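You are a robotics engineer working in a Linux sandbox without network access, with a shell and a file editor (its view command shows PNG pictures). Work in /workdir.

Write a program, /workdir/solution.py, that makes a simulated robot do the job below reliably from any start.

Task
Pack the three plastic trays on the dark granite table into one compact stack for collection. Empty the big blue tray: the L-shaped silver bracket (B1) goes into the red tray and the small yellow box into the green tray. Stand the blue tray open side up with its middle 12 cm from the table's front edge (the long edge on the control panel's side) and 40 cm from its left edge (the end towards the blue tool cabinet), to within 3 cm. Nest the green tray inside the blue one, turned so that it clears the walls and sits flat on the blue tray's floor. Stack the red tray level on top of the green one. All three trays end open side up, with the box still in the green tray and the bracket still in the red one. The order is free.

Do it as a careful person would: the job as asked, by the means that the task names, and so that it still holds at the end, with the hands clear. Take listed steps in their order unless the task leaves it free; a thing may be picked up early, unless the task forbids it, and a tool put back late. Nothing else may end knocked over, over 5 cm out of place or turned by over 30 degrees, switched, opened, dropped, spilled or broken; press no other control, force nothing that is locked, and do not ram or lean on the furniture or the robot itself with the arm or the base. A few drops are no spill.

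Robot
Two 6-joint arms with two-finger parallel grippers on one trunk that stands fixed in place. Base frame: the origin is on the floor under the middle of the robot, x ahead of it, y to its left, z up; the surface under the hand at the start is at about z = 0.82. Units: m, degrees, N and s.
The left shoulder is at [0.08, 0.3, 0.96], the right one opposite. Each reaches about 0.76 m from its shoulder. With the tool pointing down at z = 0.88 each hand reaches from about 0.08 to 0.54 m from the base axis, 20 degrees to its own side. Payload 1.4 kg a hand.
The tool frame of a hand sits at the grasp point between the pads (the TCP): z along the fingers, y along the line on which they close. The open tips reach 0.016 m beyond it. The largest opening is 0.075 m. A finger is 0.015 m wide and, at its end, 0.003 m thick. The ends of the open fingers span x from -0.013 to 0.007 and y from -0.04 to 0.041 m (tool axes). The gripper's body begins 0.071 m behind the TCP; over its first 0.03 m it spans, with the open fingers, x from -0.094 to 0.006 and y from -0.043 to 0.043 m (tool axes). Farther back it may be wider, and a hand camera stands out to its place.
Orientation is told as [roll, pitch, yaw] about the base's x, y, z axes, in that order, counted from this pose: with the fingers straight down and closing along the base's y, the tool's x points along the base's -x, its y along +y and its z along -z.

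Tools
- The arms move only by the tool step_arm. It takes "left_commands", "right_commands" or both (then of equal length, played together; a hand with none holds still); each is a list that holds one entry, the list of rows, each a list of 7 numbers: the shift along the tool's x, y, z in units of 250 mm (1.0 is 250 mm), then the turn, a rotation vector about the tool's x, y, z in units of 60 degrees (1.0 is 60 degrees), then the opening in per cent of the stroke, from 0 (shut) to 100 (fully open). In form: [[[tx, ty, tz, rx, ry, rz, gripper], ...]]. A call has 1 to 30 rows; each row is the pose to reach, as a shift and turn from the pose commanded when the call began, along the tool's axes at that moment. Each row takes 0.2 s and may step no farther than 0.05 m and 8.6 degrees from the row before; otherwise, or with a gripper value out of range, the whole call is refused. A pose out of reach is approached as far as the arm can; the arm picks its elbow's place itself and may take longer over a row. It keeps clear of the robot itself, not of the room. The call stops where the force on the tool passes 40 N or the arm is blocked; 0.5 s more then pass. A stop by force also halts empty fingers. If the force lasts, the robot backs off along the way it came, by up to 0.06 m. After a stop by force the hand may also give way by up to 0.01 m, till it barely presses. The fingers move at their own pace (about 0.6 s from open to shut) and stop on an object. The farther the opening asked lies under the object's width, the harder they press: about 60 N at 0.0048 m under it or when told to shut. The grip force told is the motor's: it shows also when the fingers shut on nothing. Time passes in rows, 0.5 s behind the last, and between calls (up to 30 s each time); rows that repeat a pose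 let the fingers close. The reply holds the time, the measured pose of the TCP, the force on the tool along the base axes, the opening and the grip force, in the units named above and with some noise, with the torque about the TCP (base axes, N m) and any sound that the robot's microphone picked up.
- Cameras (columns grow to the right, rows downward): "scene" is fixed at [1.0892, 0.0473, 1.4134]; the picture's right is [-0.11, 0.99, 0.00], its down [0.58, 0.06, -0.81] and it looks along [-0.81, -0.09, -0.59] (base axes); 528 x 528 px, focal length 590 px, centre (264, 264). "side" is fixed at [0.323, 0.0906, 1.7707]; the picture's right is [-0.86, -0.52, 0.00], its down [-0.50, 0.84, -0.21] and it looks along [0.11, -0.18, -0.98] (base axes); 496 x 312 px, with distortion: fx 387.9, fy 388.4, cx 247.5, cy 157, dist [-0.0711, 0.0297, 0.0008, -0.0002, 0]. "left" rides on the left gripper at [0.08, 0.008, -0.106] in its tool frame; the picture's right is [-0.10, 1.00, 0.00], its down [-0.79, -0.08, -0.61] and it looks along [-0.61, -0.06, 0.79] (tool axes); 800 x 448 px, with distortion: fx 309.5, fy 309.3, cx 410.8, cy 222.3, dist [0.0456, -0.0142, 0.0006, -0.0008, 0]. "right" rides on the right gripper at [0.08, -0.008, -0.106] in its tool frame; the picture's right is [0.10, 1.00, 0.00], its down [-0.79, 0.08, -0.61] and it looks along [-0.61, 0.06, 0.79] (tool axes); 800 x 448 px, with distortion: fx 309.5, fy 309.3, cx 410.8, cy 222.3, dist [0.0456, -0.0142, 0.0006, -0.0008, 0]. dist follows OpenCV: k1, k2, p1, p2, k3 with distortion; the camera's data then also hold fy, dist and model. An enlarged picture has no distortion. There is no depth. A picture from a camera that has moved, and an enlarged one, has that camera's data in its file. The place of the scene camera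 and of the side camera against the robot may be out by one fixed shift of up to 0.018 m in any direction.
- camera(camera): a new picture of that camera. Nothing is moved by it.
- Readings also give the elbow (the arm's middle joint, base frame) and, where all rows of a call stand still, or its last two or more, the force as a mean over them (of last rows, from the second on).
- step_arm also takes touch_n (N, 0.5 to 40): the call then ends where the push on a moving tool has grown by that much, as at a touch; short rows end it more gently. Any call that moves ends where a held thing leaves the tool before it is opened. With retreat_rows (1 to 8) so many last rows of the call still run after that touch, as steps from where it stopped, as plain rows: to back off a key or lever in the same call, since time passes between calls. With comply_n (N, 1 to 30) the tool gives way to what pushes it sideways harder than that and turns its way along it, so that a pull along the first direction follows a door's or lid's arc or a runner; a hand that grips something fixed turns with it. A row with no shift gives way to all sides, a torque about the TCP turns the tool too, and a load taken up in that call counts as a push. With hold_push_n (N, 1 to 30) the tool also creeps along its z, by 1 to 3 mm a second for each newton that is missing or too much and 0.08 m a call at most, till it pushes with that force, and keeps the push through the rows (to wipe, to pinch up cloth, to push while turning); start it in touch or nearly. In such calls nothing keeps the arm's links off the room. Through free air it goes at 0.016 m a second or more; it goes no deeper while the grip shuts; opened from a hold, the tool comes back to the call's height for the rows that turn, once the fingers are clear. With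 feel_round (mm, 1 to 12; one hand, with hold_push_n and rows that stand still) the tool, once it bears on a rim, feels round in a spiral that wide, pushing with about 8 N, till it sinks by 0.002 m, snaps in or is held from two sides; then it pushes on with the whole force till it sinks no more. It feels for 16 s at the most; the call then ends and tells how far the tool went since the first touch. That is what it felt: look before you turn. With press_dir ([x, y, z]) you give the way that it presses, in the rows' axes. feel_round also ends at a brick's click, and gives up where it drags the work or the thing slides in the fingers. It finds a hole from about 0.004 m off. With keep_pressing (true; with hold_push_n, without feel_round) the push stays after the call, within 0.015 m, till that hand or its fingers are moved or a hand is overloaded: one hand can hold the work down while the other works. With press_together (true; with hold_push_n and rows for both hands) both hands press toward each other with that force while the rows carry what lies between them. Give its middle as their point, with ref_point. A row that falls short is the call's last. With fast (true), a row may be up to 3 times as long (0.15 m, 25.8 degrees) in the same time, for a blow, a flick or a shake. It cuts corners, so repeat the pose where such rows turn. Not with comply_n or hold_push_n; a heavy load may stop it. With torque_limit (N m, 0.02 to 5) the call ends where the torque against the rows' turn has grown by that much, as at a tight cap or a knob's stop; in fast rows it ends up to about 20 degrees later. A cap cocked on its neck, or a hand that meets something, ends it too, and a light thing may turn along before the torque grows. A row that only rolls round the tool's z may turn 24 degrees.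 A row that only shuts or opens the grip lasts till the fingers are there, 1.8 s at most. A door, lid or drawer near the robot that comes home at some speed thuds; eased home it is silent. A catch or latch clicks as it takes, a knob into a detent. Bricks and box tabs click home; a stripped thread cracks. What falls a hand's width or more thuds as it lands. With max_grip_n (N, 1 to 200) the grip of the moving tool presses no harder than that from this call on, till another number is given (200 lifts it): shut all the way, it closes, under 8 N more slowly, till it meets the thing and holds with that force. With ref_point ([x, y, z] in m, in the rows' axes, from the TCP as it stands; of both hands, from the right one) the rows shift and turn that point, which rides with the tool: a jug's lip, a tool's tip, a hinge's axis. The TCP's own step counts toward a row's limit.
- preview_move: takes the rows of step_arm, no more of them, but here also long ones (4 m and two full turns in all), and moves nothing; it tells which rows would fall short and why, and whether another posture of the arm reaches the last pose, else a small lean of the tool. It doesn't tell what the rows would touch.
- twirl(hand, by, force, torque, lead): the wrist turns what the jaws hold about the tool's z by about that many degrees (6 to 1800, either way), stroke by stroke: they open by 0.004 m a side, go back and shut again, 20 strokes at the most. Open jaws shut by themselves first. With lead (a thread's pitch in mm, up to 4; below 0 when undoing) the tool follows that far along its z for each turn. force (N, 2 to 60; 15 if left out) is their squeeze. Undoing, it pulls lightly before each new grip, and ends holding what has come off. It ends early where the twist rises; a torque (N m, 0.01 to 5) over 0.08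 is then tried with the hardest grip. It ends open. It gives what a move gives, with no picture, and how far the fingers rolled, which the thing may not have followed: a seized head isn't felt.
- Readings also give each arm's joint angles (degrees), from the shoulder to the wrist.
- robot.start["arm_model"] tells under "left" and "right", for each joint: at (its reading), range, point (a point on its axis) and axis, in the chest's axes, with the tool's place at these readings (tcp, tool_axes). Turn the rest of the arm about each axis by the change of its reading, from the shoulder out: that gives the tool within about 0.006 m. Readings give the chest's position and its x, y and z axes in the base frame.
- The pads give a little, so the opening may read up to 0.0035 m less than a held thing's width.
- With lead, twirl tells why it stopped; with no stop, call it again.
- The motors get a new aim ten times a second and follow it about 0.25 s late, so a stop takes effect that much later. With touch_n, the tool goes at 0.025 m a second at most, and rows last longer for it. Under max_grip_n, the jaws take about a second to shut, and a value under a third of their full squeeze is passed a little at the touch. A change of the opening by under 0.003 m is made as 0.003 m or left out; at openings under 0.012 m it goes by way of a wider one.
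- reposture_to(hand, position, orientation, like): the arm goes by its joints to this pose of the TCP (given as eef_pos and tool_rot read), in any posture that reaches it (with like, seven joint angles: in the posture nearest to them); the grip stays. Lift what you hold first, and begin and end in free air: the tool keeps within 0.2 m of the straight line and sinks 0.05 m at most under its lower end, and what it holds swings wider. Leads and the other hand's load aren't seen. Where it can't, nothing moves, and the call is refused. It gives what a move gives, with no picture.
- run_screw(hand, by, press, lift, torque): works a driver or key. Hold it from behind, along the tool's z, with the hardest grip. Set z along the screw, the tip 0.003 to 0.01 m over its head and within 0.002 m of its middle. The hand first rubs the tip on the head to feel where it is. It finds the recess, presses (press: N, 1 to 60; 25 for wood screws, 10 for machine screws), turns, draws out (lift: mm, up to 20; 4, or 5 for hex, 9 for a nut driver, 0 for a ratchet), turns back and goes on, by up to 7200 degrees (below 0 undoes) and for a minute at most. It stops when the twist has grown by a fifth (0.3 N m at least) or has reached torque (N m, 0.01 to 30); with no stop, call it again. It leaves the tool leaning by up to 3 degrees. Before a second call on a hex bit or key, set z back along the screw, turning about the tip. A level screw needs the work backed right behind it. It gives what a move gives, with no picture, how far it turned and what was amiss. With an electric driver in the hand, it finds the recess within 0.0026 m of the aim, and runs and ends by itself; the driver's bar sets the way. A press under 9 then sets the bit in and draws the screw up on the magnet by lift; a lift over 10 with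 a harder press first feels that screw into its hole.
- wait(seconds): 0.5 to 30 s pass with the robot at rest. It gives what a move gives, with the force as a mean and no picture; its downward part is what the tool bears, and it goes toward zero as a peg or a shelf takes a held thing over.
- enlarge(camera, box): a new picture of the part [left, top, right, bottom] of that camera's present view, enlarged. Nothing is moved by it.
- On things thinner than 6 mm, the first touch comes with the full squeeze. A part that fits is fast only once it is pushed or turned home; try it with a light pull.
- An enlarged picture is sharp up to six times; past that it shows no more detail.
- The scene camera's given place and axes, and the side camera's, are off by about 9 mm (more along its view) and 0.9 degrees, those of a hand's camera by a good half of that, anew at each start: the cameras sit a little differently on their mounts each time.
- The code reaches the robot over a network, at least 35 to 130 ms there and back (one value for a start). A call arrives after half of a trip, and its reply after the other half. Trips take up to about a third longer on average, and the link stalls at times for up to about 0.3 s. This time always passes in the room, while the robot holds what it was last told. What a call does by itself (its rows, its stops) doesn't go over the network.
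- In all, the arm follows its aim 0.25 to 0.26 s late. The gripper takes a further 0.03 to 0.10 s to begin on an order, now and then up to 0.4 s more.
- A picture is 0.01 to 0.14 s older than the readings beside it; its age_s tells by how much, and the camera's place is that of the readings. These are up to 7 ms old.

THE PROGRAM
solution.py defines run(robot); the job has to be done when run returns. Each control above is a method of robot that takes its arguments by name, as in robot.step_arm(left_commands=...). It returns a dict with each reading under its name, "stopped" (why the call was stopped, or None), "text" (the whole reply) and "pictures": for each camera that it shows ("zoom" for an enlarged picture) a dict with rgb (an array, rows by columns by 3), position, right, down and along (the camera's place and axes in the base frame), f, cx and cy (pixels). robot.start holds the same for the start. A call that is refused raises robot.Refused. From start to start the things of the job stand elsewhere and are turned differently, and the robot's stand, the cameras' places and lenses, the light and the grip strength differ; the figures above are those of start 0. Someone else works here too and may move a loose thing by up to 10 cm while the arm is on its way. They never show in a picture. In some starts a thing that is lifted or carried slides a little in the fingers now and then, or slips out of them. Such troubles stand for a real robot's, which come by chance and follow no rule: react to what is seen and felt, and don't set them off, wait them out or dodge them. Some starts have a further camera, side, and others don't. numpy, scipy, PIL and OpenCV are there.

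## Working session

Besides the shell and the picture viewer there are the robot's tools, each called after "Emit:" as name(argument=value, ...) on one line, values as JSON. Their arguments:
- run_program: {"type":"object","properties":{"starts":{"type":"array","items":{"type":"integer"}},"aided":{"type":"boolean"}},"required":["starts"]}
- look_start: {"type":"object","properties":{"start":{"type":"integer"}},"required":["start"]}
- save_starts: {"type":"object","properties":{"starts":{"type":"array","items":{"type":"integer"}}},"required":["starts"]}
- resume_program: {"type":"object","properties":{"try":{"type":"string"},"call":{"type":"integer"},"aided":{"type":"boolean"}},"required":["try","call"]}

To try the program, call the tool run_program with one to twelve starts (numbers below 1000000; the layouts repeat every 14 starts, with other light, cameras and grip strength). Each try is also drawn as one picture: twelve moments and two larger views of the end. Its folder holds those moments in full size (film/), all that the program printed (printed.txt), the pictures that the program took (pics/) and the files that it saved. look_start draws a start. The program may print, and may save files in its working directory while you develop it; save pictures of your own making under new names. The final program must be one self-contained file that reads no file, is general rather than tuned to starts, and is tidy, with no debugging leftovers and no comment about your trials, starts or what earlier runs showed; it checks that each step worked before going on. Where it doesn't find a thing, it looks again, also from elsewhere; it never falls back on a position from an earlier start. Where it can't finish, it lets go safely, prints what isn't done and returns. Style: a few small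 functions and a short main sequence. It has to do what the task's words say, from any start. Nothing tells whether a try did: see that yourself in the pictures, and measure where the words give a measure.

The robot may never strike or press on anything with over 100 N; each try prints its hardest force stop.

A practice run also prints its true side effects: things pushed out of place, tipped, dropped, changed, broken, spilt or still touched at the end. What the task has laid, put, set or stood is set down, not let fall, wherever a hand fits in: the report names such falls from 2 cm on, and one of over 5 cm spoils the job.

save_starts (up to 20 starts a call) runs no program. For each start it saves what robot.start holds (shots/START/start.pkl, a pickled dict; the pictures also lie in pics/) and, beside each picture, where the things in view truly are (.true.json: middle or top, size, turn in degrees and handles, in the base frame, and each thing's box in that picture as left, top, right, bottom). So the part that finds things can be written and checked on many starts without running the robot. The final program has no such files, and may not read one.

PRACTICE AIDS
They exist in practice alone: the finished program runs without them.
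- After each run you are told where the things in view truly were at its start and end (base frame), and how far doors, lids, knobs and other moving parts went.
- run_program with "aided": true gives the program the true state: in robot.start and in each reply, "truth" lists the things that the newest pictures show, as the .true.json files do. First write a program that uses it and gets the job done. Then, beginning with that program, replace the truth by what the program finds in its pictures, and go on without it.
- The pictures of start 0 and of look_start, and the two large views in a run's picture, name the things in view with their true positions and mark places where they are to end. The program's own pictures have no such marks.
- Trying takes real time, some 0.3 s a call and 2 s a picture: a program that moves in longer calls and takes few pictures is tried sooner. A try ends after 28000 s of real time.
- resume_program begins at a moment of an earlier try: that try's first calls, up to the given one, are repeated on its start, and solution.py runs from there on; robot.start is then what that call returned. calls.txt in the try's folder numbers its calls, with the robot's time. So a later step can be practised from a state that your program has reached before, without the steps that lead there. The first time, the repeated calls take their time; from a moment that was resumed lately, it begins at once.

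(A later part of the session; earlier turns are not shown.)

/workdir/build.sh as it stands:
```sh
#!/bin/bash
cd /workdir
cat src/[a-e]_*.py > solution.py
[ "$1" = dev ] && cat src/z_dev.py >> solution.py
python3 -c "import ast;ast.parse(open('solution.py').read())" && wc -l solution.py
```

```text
truly, at the start (base frame, m): angle bracket middle [0.624, 0.011, 0.831], turned -90.0 degrees; reject tray middle [0.493, 0.28, 0.837], turned 39.0 degrees; stylus box middle [0.621, -0.079, 0.832], turned 0.0 degrees; pass tray middle [0.487, -0.226, 0.837], turned -33.0 degrees; incoming tray middle [0.591, -0.017, 0.834], turned -90.0 degrees; granite table middle [0.95, -0.43, 0.755], turned -90.0 degrees; program dial middle [0.64, -0.294, 0.852], turned to 0.0 degrees (shut 0.0, open 150.0); speed dial middle [0.64, -0.228, 0.852], turned to 75.0 degrees (shut 0.0, open 150.0); minus y key middle [0.646, -0.378, 0.847], slid to -0.0 (shut 0.0, open 0.003); minus x key middle [0.676, -0.348, 0.847], slid to -0.0 (shut 0.0, open 0.003); plus x key middle [0.676, -0.408, 0.847], slid to -0.0 (shut 0.0, open 0.003); back light switch middle [0.706, -0.29, 0.846], turned to -11.0 degrees (shut -11.0, open 11.0); dome light switch middle [0.706, -0.255, 0.846], turned to -11.0 degrees (shut -11.0, open 11.0); ring light switch middle [0.706, -0.22, 0.846], turned to 11.0 degrees (shut -11.0, open 11.0); run key middle [0.654, -0.54, 0.847], slid to -0.0 (shut 0.0, open 0.003); print key middle [0.701, -0.54, 0.847], slid to -0.0 (shut 0.0, open 0.003)
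truly, at the end (base frame, m): angle bracket middle [0.477, -0.005, 0.87], turned -44.0 degrees; reject tray middle [0.466, 0.002, 0.876], turned 0.0 degrees; stylus box middle [0.46, 0.001, 0.836], turned -44.0 degrees; pass tray middle [0.461, 0.003, 0.841], turned -90.0 degrees; incoming tray middle [0.462, 0.004, 0.834], turned -90.0 degrees; granite table middle [0.95, -0.43, 0.755], turned -90.0 degrees; minus y key middle [0.646, -0.378, 0.847], slid to -0.0 (shut 0.0, open 0.003); program dial middle [0.64, -0.294, 0.852], turned to 0.0 degrees (shut 0.0, open 150.0); down key middle [0.654, -0.454, 0.847], slid to -0.0 (shut 0.0, open 0.003); speed dial middle [0.64, -0.228, 0.852], turned to 75.0 degrees (shut 0.0, open 150.0); minus x key middle [0.676, -0.348, 0.847], slid to -0.0 (shut 0.0, open 0.003); plus x key middle [0.676, -0.408, 0.847], slid to -0.0 (shut 0.0, open 0.003); park key middle [0.654, -0.5, 0.847], slid to -0.0 (shut 0.0, open 0.003); run key middle [0.654, -0.54, 0.847], slid to -0.0 (shut 0.0, open 0.003); plus y key middle [0.706, -0.378, 0.847], slid to -0.0 (shut 0.0, open 0.003); up key middle [0.701, -0.454, 0.847], slid to -0.0 (shut 0.0, open 0.003)
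truly, parts that move: program dial turns from 0 (shut) to 150 (open) degrees: 0 at the start, 0 to 0 on the way, 0 at the end; speed dial turns from 0 (shut) to 150 (open) degrees: 75 at the start, 75 to 75 on the way, 75 at the end; minus y key slides from 0 (shut) to 3 (open) mm: -0 at the start, -0 to -0 on the way, -0 at the end; minus x key slides from 0 (shut) to 3 (open) mm: -0 at the start, -0 to -0 on the way, -0 at the end; plus x key slides from 0 (shut) to 3 (open) mm: -0 at the start, -0 to -0 on the way, -0 at the end; back light switch turns from -11 (shut) to 11 (open) degrees: -11 at the start, -11 to -11 on the way, -11 at the end; dome light switch turns from -11 (shut) to 11 (open) degrees: -11 at the start, -11 to -11 on the way, -11 at the end; ring light switch turns from -11 (shut) to 11 (open) degrees: 11 at the start, 11 to 11 on the way, 11 at the end
The trays are stacked, with the box in the green one and the bracket in the red one.

start 60: the program ran to its end; ended at 201 s after 144 calls; force stops 0; side effects: none; picture: runs/028_start60/film.png
truly, at the start (base frame, m): angle bracket middle [0.63, -0.027, 0.831], turned -90.0 degrees; reject tray middle [0.551, 0.176, 0.837], turned 65.0 degrees; stylus box middle [0.627, -0.117, 0.832], turned 0.0 degrees; pass tray middle [0.509, -0.337, 0.837], turned 38.0 degrees; incoming tray middle [0.597, -0.055, 0.834], turned -90.0 degrees; granite table middle [1.0, -0.48, 0.755], turned -90.0 degrees; speed dial middle [0.69, -0.278, 0.852], turned to 75.0 degrees (shut 0.0, open 150.0); program dial middle [0.69, -0.344, 0.852], turned to 0.0 degrees (shut 0.0, open 150.0); minus y key middle [0.696, -0.428, 0.847], slid to -0.0 (shut 0.0, open 0.003); minus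 x key middle [0.726, -0.398, 0.847], slid to -0.0 (shut 0.0, open 0.003); dome light switch middle [0.756, -0.305, 0.846], turned to -11.0 degrees (shut -11.0, open 11.0); back light switch middle [0.756, -0.34, 0.846], turned to -11.0 degrees (shut -11.0, open 11.0); ring light switch middle [0.756, -0.27, 0.846], turned to 11.0 degrees (shut -11.0, open 11.0); plus x key middle [0.726, -0.458, 0.847], slid to -0.0 (shut 0.0, open 0.003); down key middle [0.704, -0.504, 0.847], slid to -0.0 (shut 0.0, open 0.003); plus y key middle [0.756, -0.428, 0.847], slid to -0.0 (shut 0.0, open 0.003)
truly, at the end (base frame, m): angle bracket middle [0.516, -0.064, 0.87], turned 179.0 degrees; reject tray middle [0.519, -0.052, 0.876], turned -1.0 degrees; stylus box middle [0.518, -0.048, 0.836], turned 44.0 degrees; pass tray middle [0.517, -0.047, 0.841], turned 89.0 degrees; incoming tray middle [0.515, -0.046, 0.834], turned -91.0 degrees; granite table middle [1.0, -0.48, 0.755], turned -90.0 degrees; program dial middle [0.69, -0.344, 0.852], turned to 0.0 degrees (shut 0.0, open 150.0); minus y key middle [0.696, -0.428, 0.847], slid to -0.0 (shut 0.0, open 0.003); speed dial middle [0.69, -0.278, 0.852], turned to 75.0 degrees (shut 0.0, open 150.0); down key middle [0.704, -0.504, 0.847], slid to -0.0 (shut 0.0, open 0.003); minus x key middle [0.726, -0.398, 0.847], slid to -0.0 (shut 0.0, open 0.003); plus x key middle [0.726, -0.458, 0.847], slid to -0.0 (shut 0.0, open 0.003); park key middle [0.704, -0.55, 0.847], slid to -0.0 (shut 0.0, open 0.003); back light switch middle [0.756, -0.34, 0.846], turned to -11.0 degrees (shut -11.0, open 11.0); plus y key middle [0.756, -0.428, 0.847], slid to -0.0 (shut 0.0, open 0.003); dome light switch middle [0.756, -0.305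, 0.846], turned to -11.0 degrees (shut -11.0, open 11.0)
truly, parts that move: speed dial turns from 0 (shut) to 150 (open) degrees: 75 at the start, 75 to 75 on the way, 75 at the end; program dial turns from 0 (shut) to 150 (open) degrees: 0 at the start, 0 to 0 on the way, 0 at the end; minus y key slides from 0 (shut) to 3 (open) mm: -0 at the start, -0 to -0 on the way, -0 at the end; minus x key slides from 0 (shut) to 3 (open) mm: -0 at the start, -0 to -0 on the way, -0 at the end; dome light switch turns from -11 (shut) to 11 (open) degrees: -11 at the start, -11 to -11 on the way, -11 at the end; back light switch turns from -11 (shut) to 11 (open) degrees: -11 at the start, -11 to -11 on the way, -11 at the end; ring light switch turns from -11 (shut) to 11 (open) degrees: 11 at the start, 11 to 11 on the way, 11 at the end; plus x key slides from 0 (shut) to 3 (open) mm: -0 at the start, -0 to -0 on the way, -0 at the end
The trays are stacked, with the box in the green one and the bracket in the red one.

start 61: the program ran to its end; ended at 215 s after 158 calls; force stops 0; side effects: none; picture: runs/028_start61/film.png
truly, at the start (base frame, m): angle bracket middle [0.578, 0.076, 0.831], turned -90.0 degrees; reject tray middle [0.463, 0.262, 0.837], turned -129.0 degrees; stylus box middle [0.575, -0.014, 0.832], turned 0.0 degrees; pass tray middle [0.437, -0.248, 0.837], turned -44.0 degrees; incoming tray middle [0.545, 0.048, 0.834], turned -90.0 degrees; granite table middle [0.95, -0.38, 0.755], turned -90.0 degrees; program dial middle [0.64, -0.244, 0.852], turned to 0.0 degrees (shut 0.0, open 150.0); minus y key middle [0.646, -0.328, 0.847], slid to -0.0 (shut 0.0, open 0.003); speed dial middle [0.64, -0.178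, 0.852], turned to 75.0 degrees (shut 0.0, open 150.0); down key middle [0.654, -0.404, 0.847], slid to -0.0 (shut 0.0, open 0.003); minus x key middle [0.676, -0.298, 0.847], slid to -0.0 (shut 0.0, open 0.003); plus x key middle [0.676, -0.358, 0.847], slid to -0.0 (shut 0.0, open 0.003); park key middle [0.654, -0.45, 0.847], slid to -0.0 (shut 0.0, open 0.003); plus y key middle [0.706, -0.328, 0.847], slid to -0.0 (shut 0.0, open 0.003); back light switch middle [0.706, -0.24, 0.846], turned to -11.0 degrees (shut -11.0, open 11.0); run key middle [0.654, -0.49, 0.847], slid to -0.0 (shut 0.0, open 0.003)
truly, at the end (base frame, m): angle bracket middle [0.467, 0.044, 0.87], turned -134.0 degrees; reject tray middle [0.466, 0.053, 0.876], turned -179.0 degrees; stylus box middle [0.465, 0.049, 0.836], turned -46.0 degrees; pass tray middle [0.466, 0.053, 0.841], turned -90.0 degrees; incoming tray middle [0.464, 0.052, 0.834], turned -90.0 degrees; granite table middle [0.95, -0.38, 0.755], turned -90.0 degrees; minus y key middle [0.646, -0.328, 0.847], slid to -0.0 (shut 0.0, open 0.003); down key middle [0.654, -0.404, 0.847], slid to -0.0 (shut 0.0, open 0.003); park key middle [0.654, -0.45, 0.847], slid to -0.0 (shut 0.0, open 0.003); program dial middle [0.64, -0.244, 0.852], turned to 0.0 degrees (shut 0.0, open 150.0); run key middle [0.654, -0.49, 0.847], slid to -0.0 (shut 0.0, open 0.003); plus x key middle [0.676, -0.358, 0.847], slid to -0.0 (shut 0.0, open 0.003); minus x key middle [0.676, -0.298, 0.847], slid to -0.0 (shut 0.0, open 0.003); up key middle [0.701, -0.404, 0.847], slid to -0.0 (shut 0.0, open 0.003); speed dial middle [0.64, -0.178, 0.852], turned to 75.0 degrees (shut 0.0, open 150.0); zero key middle [0.701, -0.45, 0.847], slid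 to -0.0 (shut 0.0, open 0.003)
truly, parts that move: program dial turns from 0 (shut) to 150 (open) degrees: 0 at the start, 0 to 0 on the way, 0 at the end; minus y key slides from 0 (shut) to 3 (open) mm: -0 at the start, -0 to -0 on the way, -0 at the end; speed dial turns from 0 (shut) to 150 (open) degrees: 75 at the start, 75 to 75 on the way, 75 at the end; down key slides from 0 (shut) to 3 (open) mm: -0 at the start, -0 to -0 on the way, -0 at the end; minus x key slides from 0 (shut) to 3 (open) mm: -0 at the start, -0 to -0 on the way, -0 at the end; plus x key slides from 0 (shut) to 3 (open) mm: -0 at the start, -0 to -0 on the way, -0 at the end; park key slides from 0 (shut) to 3 (open) mm: -0 at the start, -0 to -0 on the way, -0 at the end; plus y key slides from 0 (shut) to 3 (open) mm: -0 at the start, -0 to -0 on the way, -0 at the end
The blue tray slipped out of the fingers.
The trays are stacked, with the box in the green one and the bracket in the red one.

start 62: the program ran to its end; ended at 205 s after 135 calls; force stops 0; side effects: none; picture: runs/028_start62/film.png
truly, at the start (base frame, m): angle bracket middle [0.632, -0.025, 0.831], turned -90.0 degrees; reject tray middle [0.499, 0.166, 0.837], turned 124.0 degrees; stylus box middle [0.629, -0.115, 0.832], turned 0.0 degrees; pass tray middle [0.518, -0.331, 0.837], turned 20.0 degrees; incoming tray middle [0.599, -0.053, 0.834], turned -90.0 degrees; granite table middle [0.95, -0.48, 0.755], turned -90.0 degrees; speed dial middle [0.64, -0.278, 0.852], turned to 75.0 degrees (shut 0.0, open 150.0); program dial middle [0.64, -0.344, 0.852], turned to 0.0 degrees (shut 0.0, open 150.0); minus y key middle [0.646, -0.428, 0.847], slid to -0.0 (shut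 0.0, open 0.003); minus x key middle [0.676, -0.398, 0.847], slid to -0.0 (shut 0.0, open 0.003); dome light switch middle [0.706, -0.305, 0.846], turned to -11.0 degrees (shut -11.0, open 11.0); ring light switch middle [0.706, -0.27, 0.846], turned to 11.0 degrees (shut -11.0, open 11.0); back light switch middle [0.706, -0.34, 0.846], turned to -11.0 degrees (shut -11.0, open 11.0); plus x key middle [0.676, -0.458, 0.847], slid to -0.0 (shut 0.0, open 0.003); down key middle [0.654, -0.504, 0.847], slid to -0.0 (shut 0.0, open 0.003); plus y key middle [0.706, -0.428, 0.847], slid to -0.0 (shut 0.0, open 0.003)
truly, at the end (base frame, m): angle bracket middle [0.459, -0.062, 0.87], turned -134.0 degrees; reject tray middle [0.466, -0.048, 0.876], turned -1.0 degrees; stylus box middle [0.466, -0.042, 0.836], turned 44.0 degrees; pass tray middle [0.464, -0.044, 0.841], turned 89.0 degrees; incoming tray middle [0.463, -0.046, 0.834], turned -90.0 degrees; granite table middle [0.95, -0.48, 0.755], turned -90.0 degrees; program dial middle [0.64, -0.344, 0.852], turned to 0.0 degrees (shut 0.0, open 150.0); minus y key middle [0.646, -0.428, 0.847], slid to -0.0 (shut 0.0, open 0.003); speed dial middle [0.64, -0.278, 0.852], turned to 75.0 degrees (shut 0.0, open 150.0); minus x key middle [0.676, -0.398, 0.847], slid to -0.0 (shut 0.0, open 0.003); down key middle [0.654, -0.504, 0.847], slid to -0.0 (shut 0.0, open 0.003); plus x key middle [0.676, -0.458, 0.847], slid to -0.0 (shut 0.0, open 0.003); park key middle [0.654, -0.55, 0.847], slid to -0.0 (shut 0.0, open 0.003); back light switch middle [0.706, -0.34, 0.846], turned to -11.0 degrees (shut -11.0, open 11.0); plus y key middle [0.706, -0.428, 0.847], slid to -0.0 (shut 0.0, open 0.003); dome light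 switch middle [0.706, -0.305, 0.846], turned to -11.0 degrees (shut -11.0, open 11.0)
truly, parts that move: speed dial turns from 0 (shut) to 150 (open) degrees: 75 at the start, 75 to 75 on the way, 75 at the end; program dial turns from 0 (shut) to 150 (open) degrees: 0 at the start, 0 to 0 on the way, 0 at the end; minus y key slides from 0 (shut) to 3 (open) mm: -0 at the start, -0 to -0 on the way, -0 at the end; minus x key slides from 0 (shut) to 3 (open) mm: -0 at the start, -0 to -0 on the way, -0 at the end; dome light switch turns from -11 (shut) to 11 (open) degrees: -11 at the start, -11 to -11 on the way, -11 at the end; ring light switch turns from -11 (shut) to 11 (open) degrees: 11 at the start, 11 to 11 on the way, 11 at the end; back light switch turns from -11 (shut) to 11 (open) degrees: -11 at the start, -11 to -11 on the way, -11 at the end; plus x key slides from 0 (shut) to 3 (open) mm: -0 at the start, -0 to -0 on the way, -0 at the end
The trays are stacked, with the box in the green one and the bracket in the red one.

start 63: the program ran to its end; ended at 218 s after 145 calls; force stops 0; side effects: none; picture: runs/028_start63/film.png
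truly, at the start (base frame, m): angle bracket middle [0.569, -0.041, 0.831], turned -90.0 degrees; reject tray middle [0.47, 0.185, 0.837], turned 0.0 degrees; stylus box middle [0.566, -0.131, 0.832], turned 0.0 degrees; pass tray middle [0.481, -0.322, 0.837], turned -11.0 degrees; incoming tray middle [0.536, -0.069, 0.834], turned -90.0 degrees; granite table middle [0.95, -0.48, 0.755], turned -90.0 degrees; speed dial middle [0.64, -0.278, 0.852], turned to 75.0 degrees (shut 0.0, open 150.0); program dial middle [0.64, -0.344, 0.852], turned to 0.0 degrees (shut 0.0, open 150.0); minus y key middle [0.646, -0.428, 0.847], slid to -0.0 (shut 0.0, open 0.003); minus x key middle [0.676, -0.398, 0.847], slid to -0.0 (shut 0.0, open 0.003); dome light switch middle [0.706, -0.305, 0.846], turned to -11.0 degrees (shut -11.0, open 11.0); back light switch middle [0.706, -0.34, 0.846], turned to -11.0 degrees (shut -11.0, open 11.0); ring light switch middle [0.706, -0.27, 0.846], turned to 11.0 degrees (shut -11.0, open 11.0); plus x key middle [0.676, -0.458, 0.847], slid to -0.0 (shut 0.0, open 0.003); down key middle [0.654, -0.504, 0.847], slid to -0.0 (shut 0.0, open 0.003); plus y key middle [0.706, -0.428, 0.847], slid to -0.0 (shut 0.0, open 0.003)
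truly, at the end (base frame, m): angle bracket middle [0.476, -0.041, 0.87], turned -1.0 degrees; reject tray middle [0.464, -0.046, 0.876], turned 1.0 degrees; stylus box middle [0.463, -0.046, 0.836], turned 91.0 degrees; pass tray middle [0.464, -0.046, 0.841], turned 91.0 degrees; incoming tray middle [0.461, -0.047, 0.834], turned -89.0 degrees; granite table middle [0.95, -0.48, 0.755], turned -90.0 degrees; program dial middle [0.64, -0.344, 0.852], turned to 0.0 degrees (shut 0.0, open 150.0); speed dial middle [0.64, -0.278, 0.852], turned to 75.0 degrees (shut 0.0, open 150.0); minus y key middle [0.646, -0.428, 0.847], slid to -0.0 (shut 0.0, open 0.003); minus x key middle [0.676, -0.398, 0.847], slid to -0.0 (shut 0.0, open 0.003); down key middle [0.654, -0.504, 0.847], slid to -0.0 (shut 0.0, open 0.003); plus x key middle [0.676, -0.458, 0.847], slid to -0.0 (shut 0.0, open 0.003); back light switch middle [0.706, -0.34, 0.846], turned to -11.0 degrees (shut -11.0, open 11.0); dome light switch middle [0.706, -0.305, 0.846], turned to -11.0 degrees (shut -11.0, open 11.0); park key middle [0.654, -0.55, 0.847], slid to -0.0 (shut 0.0, open 0.003); plus y key middle [0.706, -0.428, 0.847], slid to -0.0 (shut 0.0, open 0.003)
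truly, parts that move: speed dial turns from 0 (shut) to 150 (open) degrees: 75 at the start, 75 to 75 on the way, 75 at the end; program dial turns from 0 (shut) to 150 (open) degrees: 0 at the start, 0 to 0 on the way, 0 at the end; minus y key slides from 0 (shut) to 3 (open) mm: -0 at the start, -0 to -0 on the way, -0 at the end; minus x key slides from 0 (shut) to 3 (open) mm: -0 at the start, -0 to -0 on the way, -0 at the end; dome light switch turns from -11 (shut) to 11 (open) degrees: -11 at the start, -11 to -11 on the way, -11 at the end; back light switch turns from -11 (shut) to 11 (open) degrees: -11 at the start, -11 to -11 on the way, -11 at the end; ring light switch turns from -11 (shut) to 11 (open) degrees: 11 at the start, 11 to 11 on the way, 11 at the end; plus x key slides from 0 (shut) to 3 (open) mm: -0 at the start, -0 to -0 on the way, -0 at the end
The trays are stacked, with the box in the green one and the bracket in the red one.

start 64: the program ran to its end; ended at 197 s after 136 calls; force stops 0; side effects: none; picture: runs/028_start64/film.png
truly, at the start (base frame, m): angle bracket middle [0.621, 0.002, 0.831], turned -90.0 degrees; reject tray middle [0.474, 0.158, 0.837], turned -17.0 degrees; stylus box middle [0.618, -0.088, 0.832], turned 0.0 degrees; pass tray middle [0.535, -0.336, 0.837], turned 13.0 degrees; incoming tray middle [0.588, -0.026, 0.834], turned -90.0 degrees; granite table middle [1.0, -0.48, 0.755], turned -90.0 degrees; speed dial middle [0.69, -0.278, 0.852], turned to 75.0 degrees (shut 0.0, open 150.0); program dial middle [0.69, -0.344, 0.852], turned to 0.0 degrees (shut 0.0, open 150.0); minus y key middle [0.696, -0.428, 0.847], slid to -0.0 (shut 0.0, open 0.003); minus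 x key middle [0.726, -0.398, 0.847], slid to -0.0 (shut 0.0, open 0.003); dome light switch middle [0.756, -0.305, 0.846], turned to -11.0 degrees (shut -11.0, open 11.0); back light switch middle [0.756, -0.34, 0.846], turned to -11.0 degrees (shut -11.0, open 11.0); ring light switch middle [0.756, -0.27, 0.846], turned to 11.0 degrees (shut -11.0, open 11.0); plus x key middle [0.726, -0.458, 0.847], slid to -0.0 (shut 0.0, open 0.003); down key middle [0.704, -0.504, 0.847], slid to -0.0 (shut 0.0, open 0.003); plus y key middle [0.756, -0.428, 0.847], slid to -0.0 (shut 0.0, open 0.003)
truly, at the end (base frame, m): angle bracket middle [0.53, -0.052, 0.87], turned -90.0 degrees; reject tray middle [0.516, -0.044, 0.876], turned 0.0 degrees; stylus box middle [0.517, -0.041, 0.836], turned 89.0 degrees; pass tray middle [0.514, -0.043, 0.841], turned 90.0 degrees; incoming tray middle [0.514, -0.045, 0.834], turned -90.0 degrees; granite table middle [1.0, -0.48, 0.755], turned -90.0 degrees; program dial middle [0.69, -0.344, 0.852], turned to 0.0 degrees (shut 0.0, open 150.0); minus y key middle [0.696, -0.428, 0.847], slid to -0.0 (shut 0.0, open 0.003); speed dial middle [0.69, -0.278, 0.852], turned to 75.0 degrees (shut 0.0, open 150.0); down key middle [0.704, -0.504, 0.847], slid to -0.0 (shut 0.0, open 0.003); minus x key middle [0.726, -0.398, 0.847], slid to -0.0 (shut 0.0, open 0.003); plus x key middle [0.726, -0.458, 0.847], slid to -0.0 (shut 0.0, open 0.003); park key middle [0.704, -0.55, 0.847], slid to -0.0 (shut 0.0, open 0.003); back light switch middle [0.756, -0.34, 0.846], turned to -11.0 degrees (shut -11.0, open 11.0); plus y key middle [0.756, -0.428, 0.847], slid to -0.0 (shut 0.0, open 0.003)
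truly, parts that move: speed dial turns from 0 (shut) to 150 (open) degrees: 75 at the start, 75 to 75 on the way, 75 at the end; program dial turns from 0 (shut) to 150 (open) degrees: 0 at the start, 0 to 0 on the way, 0 at the end; minus y key slides from 0 (shut) to 3 (open) mm: -0 at the start, -0 to -0 on the way, -0 at the end; minus x key slides from 0 (shut) to 3 (open) mm: -0 at the start, -0 to -0 on the way, -0 at the end; dome light switch turns from -11 (shut) to 11 (open) degrees: -11 at the start, -11 to -11 on the way, -11 at the end; back light switch turns from -11 (shut) to 11 (open) degrees: -11 at the start, -11 to -11 on the way, -11 at the end; ring light switch turns from -11 (shut) to 11 (open) degrees: 11 at the start, 11 to 11 on the way, 11 at the end; plus x key slides from 0 (shut) to 3 (open) mm: -0 at the start, -0 to -0 on the way, -0 at the end
The trays are stacked, with the box in the green one and the bracket in the red one.
```

View /workdir/runs/028_start53/film.png

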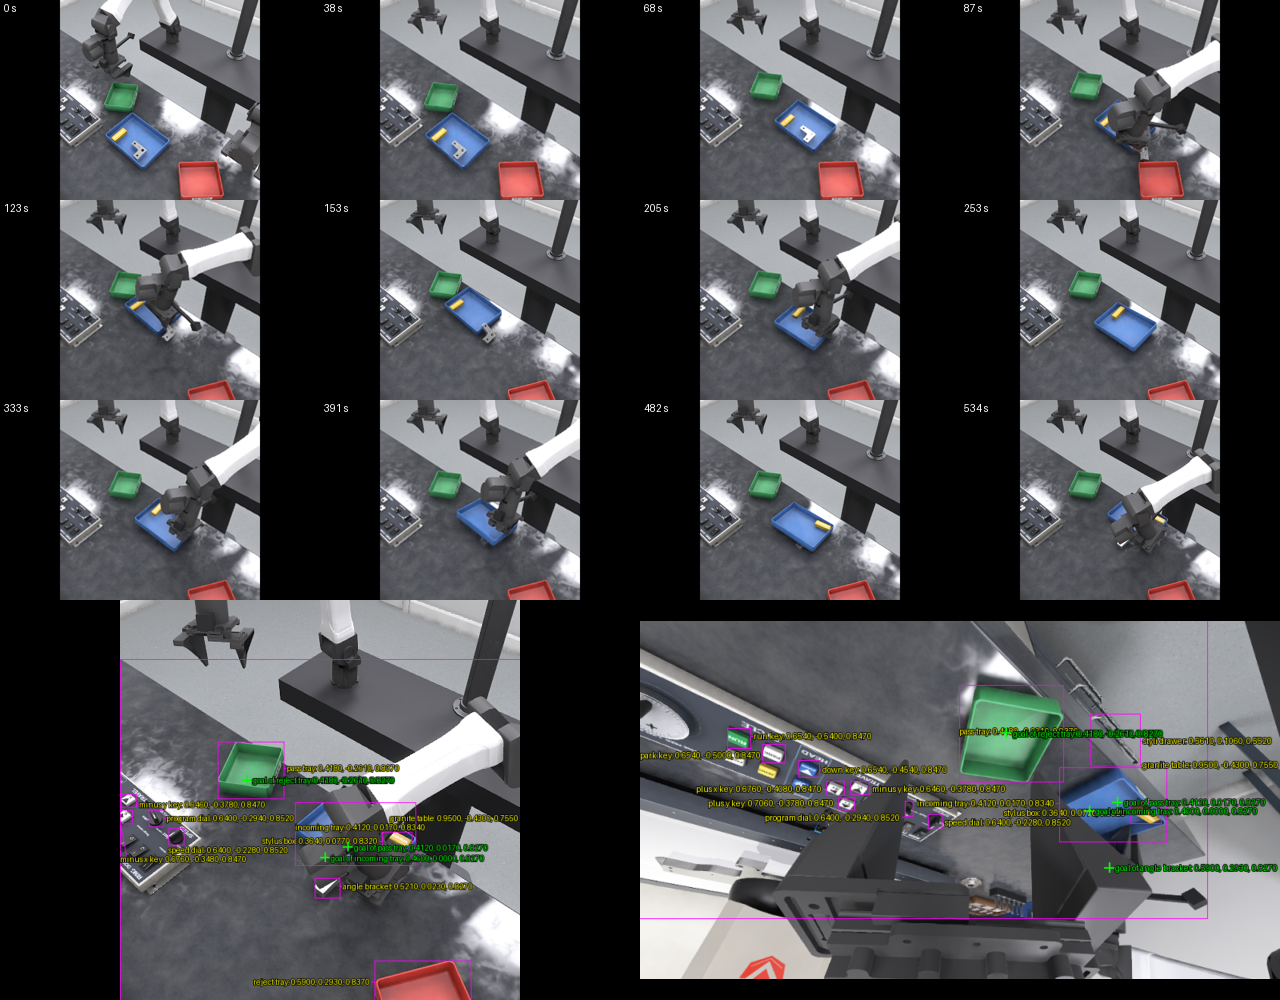

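```bash
cd /workdir && ls runs/028_start53 && cat runs/028_start53/printed.txt && head -c 3000 runs/028_start53/calls.txt && ls runs/028_start53/pics | head -30 && cat replay.py mont.py show.py && cat src/z_dev.py
```

```text
calls.txt
film
film.png
pics
printed.txt
solution.py
Stopped: the left hand cannot rise. Not in place: blue tray, bracket, yellow box, green tray, red tray.
1 3.1 s step_arm
2 3.2 s camera
3 6.7 s step_arm
4 6.8 s camera
5 7.2 s camera
6 7.9 s camera
7 8.6 s enlarge
8 11.2 s step_arm
9 11.4 s camera
10 38.2 s step_arm
11 38.4 s camera
12 38.7 s enlarge
13 43.3 s step_arm
14 43.5 s camera
15 46.0 s step_arm
16 46.1 s camera
17 48.3 s step_arm
18 48.4 s camera
19 49.9 s step_arm
20 51.4 s step_arm
21 52.8 s step_arm
22 53.0 s camera
23 55.8 s step_arm
24 56.0 s camera
25 58.0 s step_arm
26 58.2 s camera
27 59.7 s step_arm
28 61.8 s step_arm
29 63.4 s step_arm
30 63.5 s camera
31 63.8 s enlarge
32 68.3 s step_arm
33 68.4 s camera
34 68.9 s enlarge
35 74.0 s step_arm
36 74.2 s camera
37 76.7 s step_arm
38 76.8 s camera
39 78.9 s step_arm
40 79.1 s camera
41 81.0 s step_arm
42 83.0 s step_arm
43 83.2 s camera
44 86.6 s step_arm
45 86.8 s camera
46 90.3 s step_arm
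47 90.5 s camera
48 90.7 s camera
49 94.1 s step_arm
50 94.3 s camera
51 98.0 s step_arm
52 98.1 s camera
53 100.9 s step_arm
54 101.1 s camera
55 102.7 s step_arm
56 104.1 s step_arm
57 105.6 s step_arm
58 105.7 s camera
59 107.1 s step_arm
60 107.3 s camera
61 109.9 s step_arm
62 110.0 s camera
63 111.6 s step_arm
64 113.0 s step_arm
65 114.3 s step_arm
66 114.5 s camera
67 117.1 s step_arm
68 117.2 s camera
69 118.8 s step_arm
70 120.2 s step_arm
71 121.5 s step_arm
72 121.7 s camera
73 123.3 s step_arm
74 123.5 s camera
75 126.1 s step_arm
76 126.3 s camera
77 128.0 s step_arm
78 129.5 s step_arm
79 130.8 s step_arm
80 130.9 s camera
81 133.5 s step_arm
82 133.6 s camera
83 135.2 s step_arm
84 136.7 s step_arm
85 138.1 s step_arm
86 138.3 s camera
87 140.7 s step_arm
88 142.4 s step_arm
89 144.1 s step_arm
90 145.8 s step_arm
91 147.4 s step_arm
92 147.6 s camera
93 147.9 s enlarge
94 152.8 s step_arm
95 152.9 s camera
96 154.0 s enlarge
97 158.8 s step_arm
98 159.0 s camera
99 161.5 s step_arm
100 161.6 s camera
101 163.7 s step_arm
102 163.8 s camera
103 165.3 s step_arm
104 167.4 s step_arm
105 168.7 s step_arm
106 168.8 s camera
107 171.2 s step_arm
108 171.4 s camera
109 174.4 s step_arm
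110 174.5 s camera
111 176.1 s step_arm
112 176.3 s camera
113 177.7 s step_arm
114 177.8 s camera
115 179.8 s step_arm
116 180.0 s camera
117 181.8 s step_arm
118 181.9 s camera
119 183.7 s step_arm
120 183.8 s camera
121 185.1 s step_arm
122 187.2 s step_arm
123 188.8 s step_arm
124 189.0 s camera
125 189.2 s enlarge
126 194.1 s step_arm
127 194.3 s camera
128 195.4 s enlarge
129 200.3 s step_arm
130 200.5 s camera
131 203.0 s step_arm
132 203.1 s camera
133 205.3 s step_arm
134 205.4 s camera
135 206.9 s step_arm
136 208.4 s step_arm
137 208.5 s camera
138 210.5 s step_arm
139 210.7 s camera
140 212.7 s step_arm
141 212.8 s camera
142 214.8 s step_arm
143 214.9 s camera
144 216.9 s step_arm
145 217.1 s camera
146 219.0 s step_arm
147 219.2 s camera
148 221.2 s step_arm
149 221.3 s camera
150 223.3 s step_arm
151 223.4 s camera
152 224.9 s step_arm
153 225.0 s camera
154 226.4 s step_arm
155 226.6 s camera
156 228.0 s step_arm
157 228.1 s camera
158 22000_left.json
000_left.png
000_right.json
000_right.png
000_scene.json
000_scene.png
000_side.json
000_side.png
002_left.json
002_left.png
005_right.json
005_right.png
006_scene.json
006_scene.png
007_scene.json
007_scene.png
008_zoom.json
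008_zoom.png
010_left.json
010_left.png
013_scene.json
013_scene.png
014_zoom.json
014_zoom.png
016_right.json
016_right.png
019_right.json
019_right.png
021_right.json
021_right.png
import pickle,glob,cv2,numpy as np,os,sys,importlib.util
def load_code():
    src=''.join(open(f).read() for f in sorted(glob.glob('/workdir/src/[a-e]_*.py')))
    dev=open('/workdir/src/z_dev.py').read(); src+=dev[:dev.index('class Spy')]
    m=type(sys)('S'); exec(compile(src,'S','exec'),m.__dict__); return m
S=load_code()
rgb=lambda f: cv2.imread(f)[:,:,::-1].copy()
class Fake:
    def __init__(s,d):
        s.d=d; s.start,s.shots,s.snaps=pickle.load(open(d+'/snaps.pkl','rb'))
        for c,p in s.start['pictures'].items(): p['rgb']=rgb(f'{d}/pics/000_{c}.png')
        s.files=[f for f in sorted(glob.glob(d+'/pics/*.png'),key=lambda f:int(os.path.basename(f).split('_')[0])) if not os.path.basename(f).startswith('000')]
        assert len(s.files)==len(s.shots),(len(s.files),len(s.shots)); s.k=0; s.n=0
    def pic(s,k): c,p=s.shots[k]; return dict(p,rgb=rgb(s.files[k]))
    def camera(s,**k):
        s.k+=1; c=s.shots[s.k-1][0]; p=s.pic(s.k-1); return {'pictures':{c:p,'zoom':p,'scene':p}}
    enlarge=camera
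    def world(s,i):
        kind,st,arg,truth=s.snaps[i]; w=S.World(s); T=lambda j: None if j is None else w.things[j]
        for t,(p,b,f,*l) in zip(w.things,st["things"]): t.pose,t.base,t.flat,t.lost=p,T(b),f,bool(l and l[0]); len(l)>1 and l[1]<0 and t.turn_over()
        for h,v in zip(w.hands,st['hands']):
            for k,x in v.items(): setattr(h,k,x)
            h.held=T(v['held'])
        w.scene_pose,w.place=st['scene'],st['place']; s.k=st['shot']; s.n=st['n']
        S.TRUTH.clear(); S.TRUTH.update(truth); return w
    def find(s,n):
        for i,(kind,st,arg,_) in enumerate(s.snaps):
            if st['n']+(0 if kind=='scan' else 1 if arg[1] is None else 2)==n: return i
    def play(s,i):
        kind,st,arg,truth=s.snaps[i]; w=s.world(i)
        if kind=='scan':
            s.k-=1; v=w.scene_view() if s.shots[s.k][0] in('scene','zoom') else None
            return w,v,w.scan(v),None
        h=w.hands[arg[0]=='right']; seen=w.look(h,arg[1]); return w,h.last_view,seen,h
def runs(*ns): return [d for n in ns for d in sorted(glob.glob(f'/workdir/runs/{n}_*')) if os.path.exists(d+'/snaps.pkl')]
import sys,cv2,glob,numpy as np
d=sys.argv[1]; ims=[]
for k in sys.argv[2:]:
    f=sorted(glob.glob(f'{d}/v{int(k):03d}_*.jpg'))[-1]; im=cv2.imread(f)
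    s=min(800/im.shape[1],448/im.shape[0]); im=cv2.resize(im,None,fx=s,fy=s); c=np.zeros((448,800,3),np.uint8); c[:im.shape[0],:im.shape[1]]=im[:448,:800]
    cv2.putText(c,k,(5,25),0,.8,(0,255,255),2); ims.append(c)
if len(ims)%2: ims.append(0*ims[0])
cv2.imwrite('/workdir/m.png',np.vstack([np.hstack(ims[i:i+2]) for i in range(0,len(ims),2)]))
import sys,re
d,a,b=sys.argv[1],int(sys.argv[2]),int(sys.argv[3]); keys=sys.argv[4].split(',') if len(sys.argv)>4 else ['blu','gre','red','yel','bra']
n=0; out=[]
for l in open(f'runs/{d}/dev.txt'):
    l=l.rstrip()
    m=re.match(r'\s+#(\d+)|SEE v(\d+)',l)
    if m: n=int(m.group(1) or m.group(2))
    if not a<=n<=b: continue
    if l.startswith('SEE'):
        parts=l.split(' ',3)[3].split(' | '); out.append('SEE %d '%n+' | '.join(p for p in parts if p[:3] in keys))
    elif l.startswith('  hand') and out: out[-1]+=' H'+l.split('err')[1].replace('held seen ','').replace(' in hand','')
    elif l.startswith('  miss') and out: out[-1]+=l[1:]
    elif l.startswith('   #'):
        l=re.sub(r' (left|right) rows (\d+) len',lambda m:m.group(1)[0].upper(),l.strip()); l=re.sub(r' rot \([^)]*\)','',l); l=re.sub(r' t \d+ ?','',l); l=re.sub(r"\['stops so far.*",'',l); out.append(' '+l.replace(' -> ','').replace(' gap ',' ')[:230])
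    else: out.append(l)
print('\n'.join(out))


# ---- development logging
import pickle, time, traceback
NAMES = ('incoming tray', 'pass tray', 'reject tray', 'stylus box', 'angle bracket')
BUDGET = 400
LOGF, PICS, TRUTH, SHOTS, SNAPS = [None], [], {}, [], []
def state(w):
    ix = lambda t: None if t is None else w.things.index(t)
    return dict(things=[(t.pose, ix(t.base), t.flat, t.lost, t.face) for t in w.things], scene=w.scene_pose, place=w.place, n=w.robot.n, shot=len(SHOTS),
                hands=[dict({k: getattr(h, k) for k in ('error', 'usual_error', 'reading', 'gap', 'in_hand', 'mount')}, held=ix(h.held)) for h in w.hands])
def log(*a): print(*a, file=LOGF[0], flush=True)
def f3(v, k=1000): return '(' + ','.join('%.0f' % (x * k) for x in v) + ')'
def describe(world, seen):
    out = []
    for th, n in zip(world.things, NAMES):
        if th.pose is None: out.append(th.name[:3] + ' NONE'); continue
        p = transform(th.pose, np.array([.007, .006 * th.face, 0]) if th is world.bracket else np.zeros(3)); per = 360 if th is world.bracket else 180
        s = '%s%s%s %s %.0f t%.0f' % (th.name[:3], '*' if th in seen else '', '' if th.flat else '!', f3(p - [0, 0, .82]), yaw_of(th.pose) / DEG, tilt_of(th.pose) / DEG)
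        if n in TRUTH:
            t = TRUTH[n]; c = p + th.pose[:3, 2] * th.size[2] / 2
            s += ' e%s%.0f T%.0f' % (f3(c - t['centre']), (yaw_of(th.pose) / DEG - t['yaw'] + per / 2) % per - per / 2, t.get('tilt', 0))
        out.append(s)
    return ' | '.join(out)
def overlay(world, v):
    im = np.clip(v.image * (0.6 + 0.4 * v.open[..., None]), 0, 255).astype(np.uint8).copy()
    for t in world.known:
        if t is not world.bracket:
            P, n, g = edges(v, t, world.trays, 4)
        else:
            P = transform(t.pose, at_height(along(BRACKET_CONTOUR * [1, t.face], .004, True), .015)); g = np.zeros(len(P))
        for u, x in zip(v.pixels(P), g): cv2.circle(im, tuple(np.clip(u * 16, -1e5, 1e5).round().astype(int)), 16, (255, 255, 0) if abs(x) < 1.5 else (255, 0, 255), -1, cv2.LINE_AA, 4)
    return im[:, :, ::-1]
class Spy:
    def __init__(s, robot): s.r = robot; s.start = robot.start; s.Refused = robot.Refused; s.n = 0
    def __getattr__(s, name):
        def call(**k):
            s.n += 1
            if s.n > BUDGET: raise RuntimeError('call budget')
            r = getattr(s.r, name)(**k)
            for cam, p in (r.get('pictures') or {}).items(): SHOTS.append((cam, {a: b for a, b in p.items() if a != 'rgb'}))
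            if 'truth' in r and name != 'step_arm': TRUTH.update({t['name']: t for t in r['truth']})
            if name == 'step_arm':
                side = 'left' if 'left_commands' in k else 'right'; rows = k[side + '_commands'][0]
                extra = [l for l in r['text'].split('\n') if l and not l.startswith(('time', 'left', 'right', 'chest'))]
                log('   #%d %s rows %d len %.0f g%.0f -> %s rot %s F %s gap %.1f t %.0f' % (s.n, side, len(rows), 250 * np.linalg.norm(rows[-1][:3]), rows[-1][6], f3(r[side + '_eef_pos']), f3(r[side + '_tool_rot'], 1), f3(r[side + '_ft_force'], 1), r[side + '_finger_gap'] * 1000, r['time']), r['stopped'] or '', extra or '')
            return r
        return call
_scan, _run, _best, _look, _place, _move = World.scan, run, best_way, World.look, find_place, Hand.move
def note(self, view, seen, t):
    name = 'v%03d_%d.jpg' % (self.robot.n, len(PICS)); PICS.append(name); cv2.imwrite(name, overlay(self, view))
    log('SEE', name, '%.1fs' % t, describe(self, seen))
def scan(self, view, things=None):
    s = state(self); t = time.process_time(); seen = _scan(self, view, things); note(self, view, seen, time.process_time() - t)
    SNAPS.append(('scan', s, None, dict(TRUTH)))
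    return seen
def look(self, hand, around=None):
    s = state(self); t = time.process_time(); seen = _look(self, hand, around); note(self, hand.last_view, seen, time.process_time() - t)
    SNAPS.append(('look', s, (hand.side, around), dict(TRUTH)))
    log('  hand', hand.side, 'err', f3(hand.error[:3]), f3(hand.error[3:], 1 / DEG), ('held seen %s in hand %s' % (hand.held in seen, f3(local(hand.held.pose, transform(hand.pose, PAD))))) if hand.held else '')
    return seen
def move(self, target, stride=0.02):
    ok = _move(self, target, stride); log('  miss', f3(difference(self.pose, target)[:3])); return ok
_play, _carry, _take = Hand.play, carry, take
INJECT, RNG, DONE, FUSE = 'shift', np.random.default_rng(), set(), [None]
def carry(world, way):
    if 'slip' in INJECT and way.thing not in DONE and RNG.random() < (0.75 if way.thing.is_tray else 0.25):
        DONE.add(way.thing); FUSE[0] = int(RNG.integers(4, 40))
    if 'shift' in INJECT and way.base and ('b', way.thing) not in DONE and way.base.base is None and way.base is not world.blue and RNG.random() < 0.6:
        DONE.add(('b', way.thing)); fake(world, way.base)
    try: return _carry(world, way)
    finally: FUSE[0] = None
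def fake(world, t):
    a = RNG.uniform(0, 6.28); r = RNG.uniform(.02, .09); log('INJECT shift', t.name, '%.0f' % (1000 * r))
    world.shift(t, nudged(t.pose, np.r_[r * np.cos(a), r * np.sin(a), 0, 0, 0, RNG.uniform(-.4, .4)]))
def take(world, way):
    if 'shift' in INJECT and way.thing.is_tray and ('t', way.thing) not in DONE and RNG.random() < 0.6:
        DONE.add(('t', way.thing)); fake(world, way.thing)
    return _take(world, way)
def play(self, poses, **o):
    if FUSE[0] is None or not self.held: return _play(self, poses, **o)
    k = FUSE[0]; FUSE[0] -= len(poses)
    if FUSE[0] >= 0: return _play(self, poses, **o)
    FUSE[0] = None; log('INJECT slip', self.held.name, 'row', k, 'of', len(poses))
    poses = (list(poses) + [poses[-1]] * 3)[:30]
    rows = [[*(difference(p, np.eye(4)) / np.repeat([0.25, 60 * DEG], 3)).tolist(), min(100, 100 * (self.gap + .008) / STROKE) if k <= i < k + 3 else 0] for i, p in enumerate(poses[:k + 3])]
    self.read(self.robot.step_arm(**{self.side + '_commands': [rows]})); self.grip(0, 30); return False
Hand.play = play
_mt = move_thing
COUNT = collections.Counter()
def move_thing(world, way):
    COUNT[way.thing] += 1
    if COUNT[way.thing] > 4: raise RuntimeError('repeats')
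    _mt(world, way)
def best_way(world, thing, base, spots):
    t = time.process_time(); w = _best(world, thing, base, spots); t = time.process_time() - t
    if w: log('PLAN', thing.name, '->', base and base.name, w.hand.side, 'grip', f3(w.grip[:3, 3]), 'pitch %.0f' % (np.arccos(-w.grip[2, 2]) / DEG), 'heading %.0f -> %.0f' % (heading(thing.pose @ w.grip) / DEG, heading(goal_of(w) @ w.grip) / DEG), 'cost %.1f %.1fs' % (w.cost, t))
    else: log('PLAN', thing.name, 'none')
    return w
def find_place(world, scene):
    p = _place(world, scene); t = TRUTH.get('granite table')
    log('PLACE', f3(p[:3, 3]), '%.1f' % (yaw_of(p) / DEG), t and f3(p[:2, 3] - t['centre'][:2] - [-.49, .43]))
    return p
World.scan, World.look, Hand.move = scan, look, move
def run(robot):
    LOGF[0] = open('dev.txt', 'w'); PICS.clear(); TRUTH.clear(); SHOTS.clear(); SNAPS.clear(); COUNT.clear(); DONE.clear()
    TRUTH.update({t['name']: t for t in robot.start.get('truth', [])})
    try: _run(Spy(robot))
    except Exception:
        log(traceback.format_exc()); print(traceback.format_exc()[-100:])
    start = dict(robot.start, pictures={c: {a: b for a, b in p.items() if a != 'rgb'} for c, p in robot.start['pictures'].items()})
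    pickle.dump((start, SHOTS, SNAPS), open('snaps.pkl', 'wb'))
```

```bash
cd /workdir && sed -i "s/^INJECT, RNG, DONE, FUSE = 'shift'/INJECT, RNG, DONE, FUSE = ''/" src/z_dev.py && sed -i 's/^BUDGET = 400/BUDGET = 250/' src/z_dev.py && ./build.sh dev
```

```text
1472 solution.py
```

Emit:
run_program(starts=[53], aided=true)

```text
start 53: the program ran to its end; ended at 213 s after 142 calls; force stops 0; side effects: none; picture: runs/029_start53/film.png
truly, at the start (base frame, m): angle bracket middle [0.61, -0.004, 0.831], turned -90.0 degrees; reject tray middle [0.556, 0.221, 0.837], turned 133.0 degrees; stylus box middle [0.607, -0.094, 0.832], turned 0.0 degrees; pass tray middle [0.478, -0.22, 0.837], turned -147.0 degrees; incoming tray middle [0.577, -0.032, 0.834], turned -90.0 degrees; granite table middle [0.95, -0.43, 0.755], turned -90.0 degrees; program dial middle [0.64, -0.294, 0.852], turned to 0.0 degrees (shut 0.0, open 150.0); speed dial middle [0.64, -0.228, 0.852], turned to 75.0 degrees (shut 0.0, open 150.0); minus y key middle [0.646, -0.378, 0.847], slid to -0.0 (shut 0.0, open 0.003); minus x key middle [0.676, -0.348, 0.847], slid to -0.0 (shut 0.0, open 0.003); plus x key middle [0.676, -0.408, 0.847], slid to -0.0 (shut 0.0, open 0.003); down key middle [0.654, -0.454, 0.847], slid to -0.0 (shut 0.0, open 0.003); back light switch middle [0.706, -0.29, 0.846], turned to -11.0 degrees (shut -11.0, open 11.0); dome light switch middle [0.706, -0.255, 0.846], turned to -11.0 degrees (shut -11.0, open 11.0); plus y key middle [0.706, -0.378, 0.847], slid to -0.0 (shut 0.0, open 0.003); ring light switch middle [0.706, -0.22, 0.846], turned to 11.0 degrees (shut -11.0, open 11.0)
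truly, at the end (base frame, m): angle bracket middle [0.463, 0.015, 0.87], turned 45.0 degrees; reject tray middle [0.461, 0.007, 0.876], turned -180.0 degrees; stylus box middle [0.463, 0.01, 0.836], turned 89.0 degrees; pass tray middle [0.462, 0.009, 0.841], turned -90.0 degrees; incoming tray middle [0.463, 0.006, 0.834], turned -90.0 degrees; granite table middle [0.95, -0.43, 0.755], turned -90.0 degrees; minus y key middle [0.646, -0.378, 0.847], slid to -0.0 (shut 0.0, open 0.003); program dial middle [0.64, -0.294, 0.852], turned to 0.0 degrees (shut 0.0, open 150.0); down key middle [0.654, -0.454, 0.847], slid to -0.0 (shut 0.0, open 0.003); speed dial middle [0.64, -0.228, 0.852], turned to 75.0 degrees (shut 0.0, open 150.0); minus x key middle [0.676, -0.348, 0.847], slid to -0.0 (shut 0.0, open 0.003); plus x key middle [0.676, -0.408, 0.847], slid to -0.0 (shut 0.0, open 0.003); park key middle [0.654, -0.5, 0.847], slid to -0.0 (shut 0.0, open 0.003); run key middle [0.654, -0.54, 0.847], slid to -0.0 (shut 0.0, open 0.003); plus y key middle [0.706, -0.378, 0.847], slid to -0.0 (shut 0.0, open 0.003); up key middle [0.701, -0.454, 0.847], slid to -0.0 (shut 0.0, open 0.003)
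truly, parts that move: program dial turns from 0 (shut) to 150 (open) degrees: 0 at the start, 0 to 0 on the way, 0 at the end; speed dial turns from 0 (shut) to 150 (open) degrees: 75 at the start, 75 to 75 on the way, 75 at the end; minus y key slides from 0 (shut) to 3 (open) mm: -0 at the start, -0 to -0 on the way, -0 at the end; minus x key slides from 0 (shut) to 3 (open) mm: -0 at the start, -0 to -0 on the way, -0 at the end; plus x key slides from 0 (shut) to 3 (open) mm: -0 at the start, -0 to -0 on the way, -0 at the end; down key slides from 0 (shut) to 3 (open) mm: -0 at the start, -0 to -0 on the way, -0 at the end; back light switch turns from -11 (shut) to 11 (open) degrees: -11 at the start, -11 to -11 on the way, -11 at the end; dome light switch turns from -11 (shut) to 11 (open) degrees: -11 at the start, -11 to -11 on the way, -11 at the end
The trays are stacked, with the box in the green one and the bracket in the red one.
```

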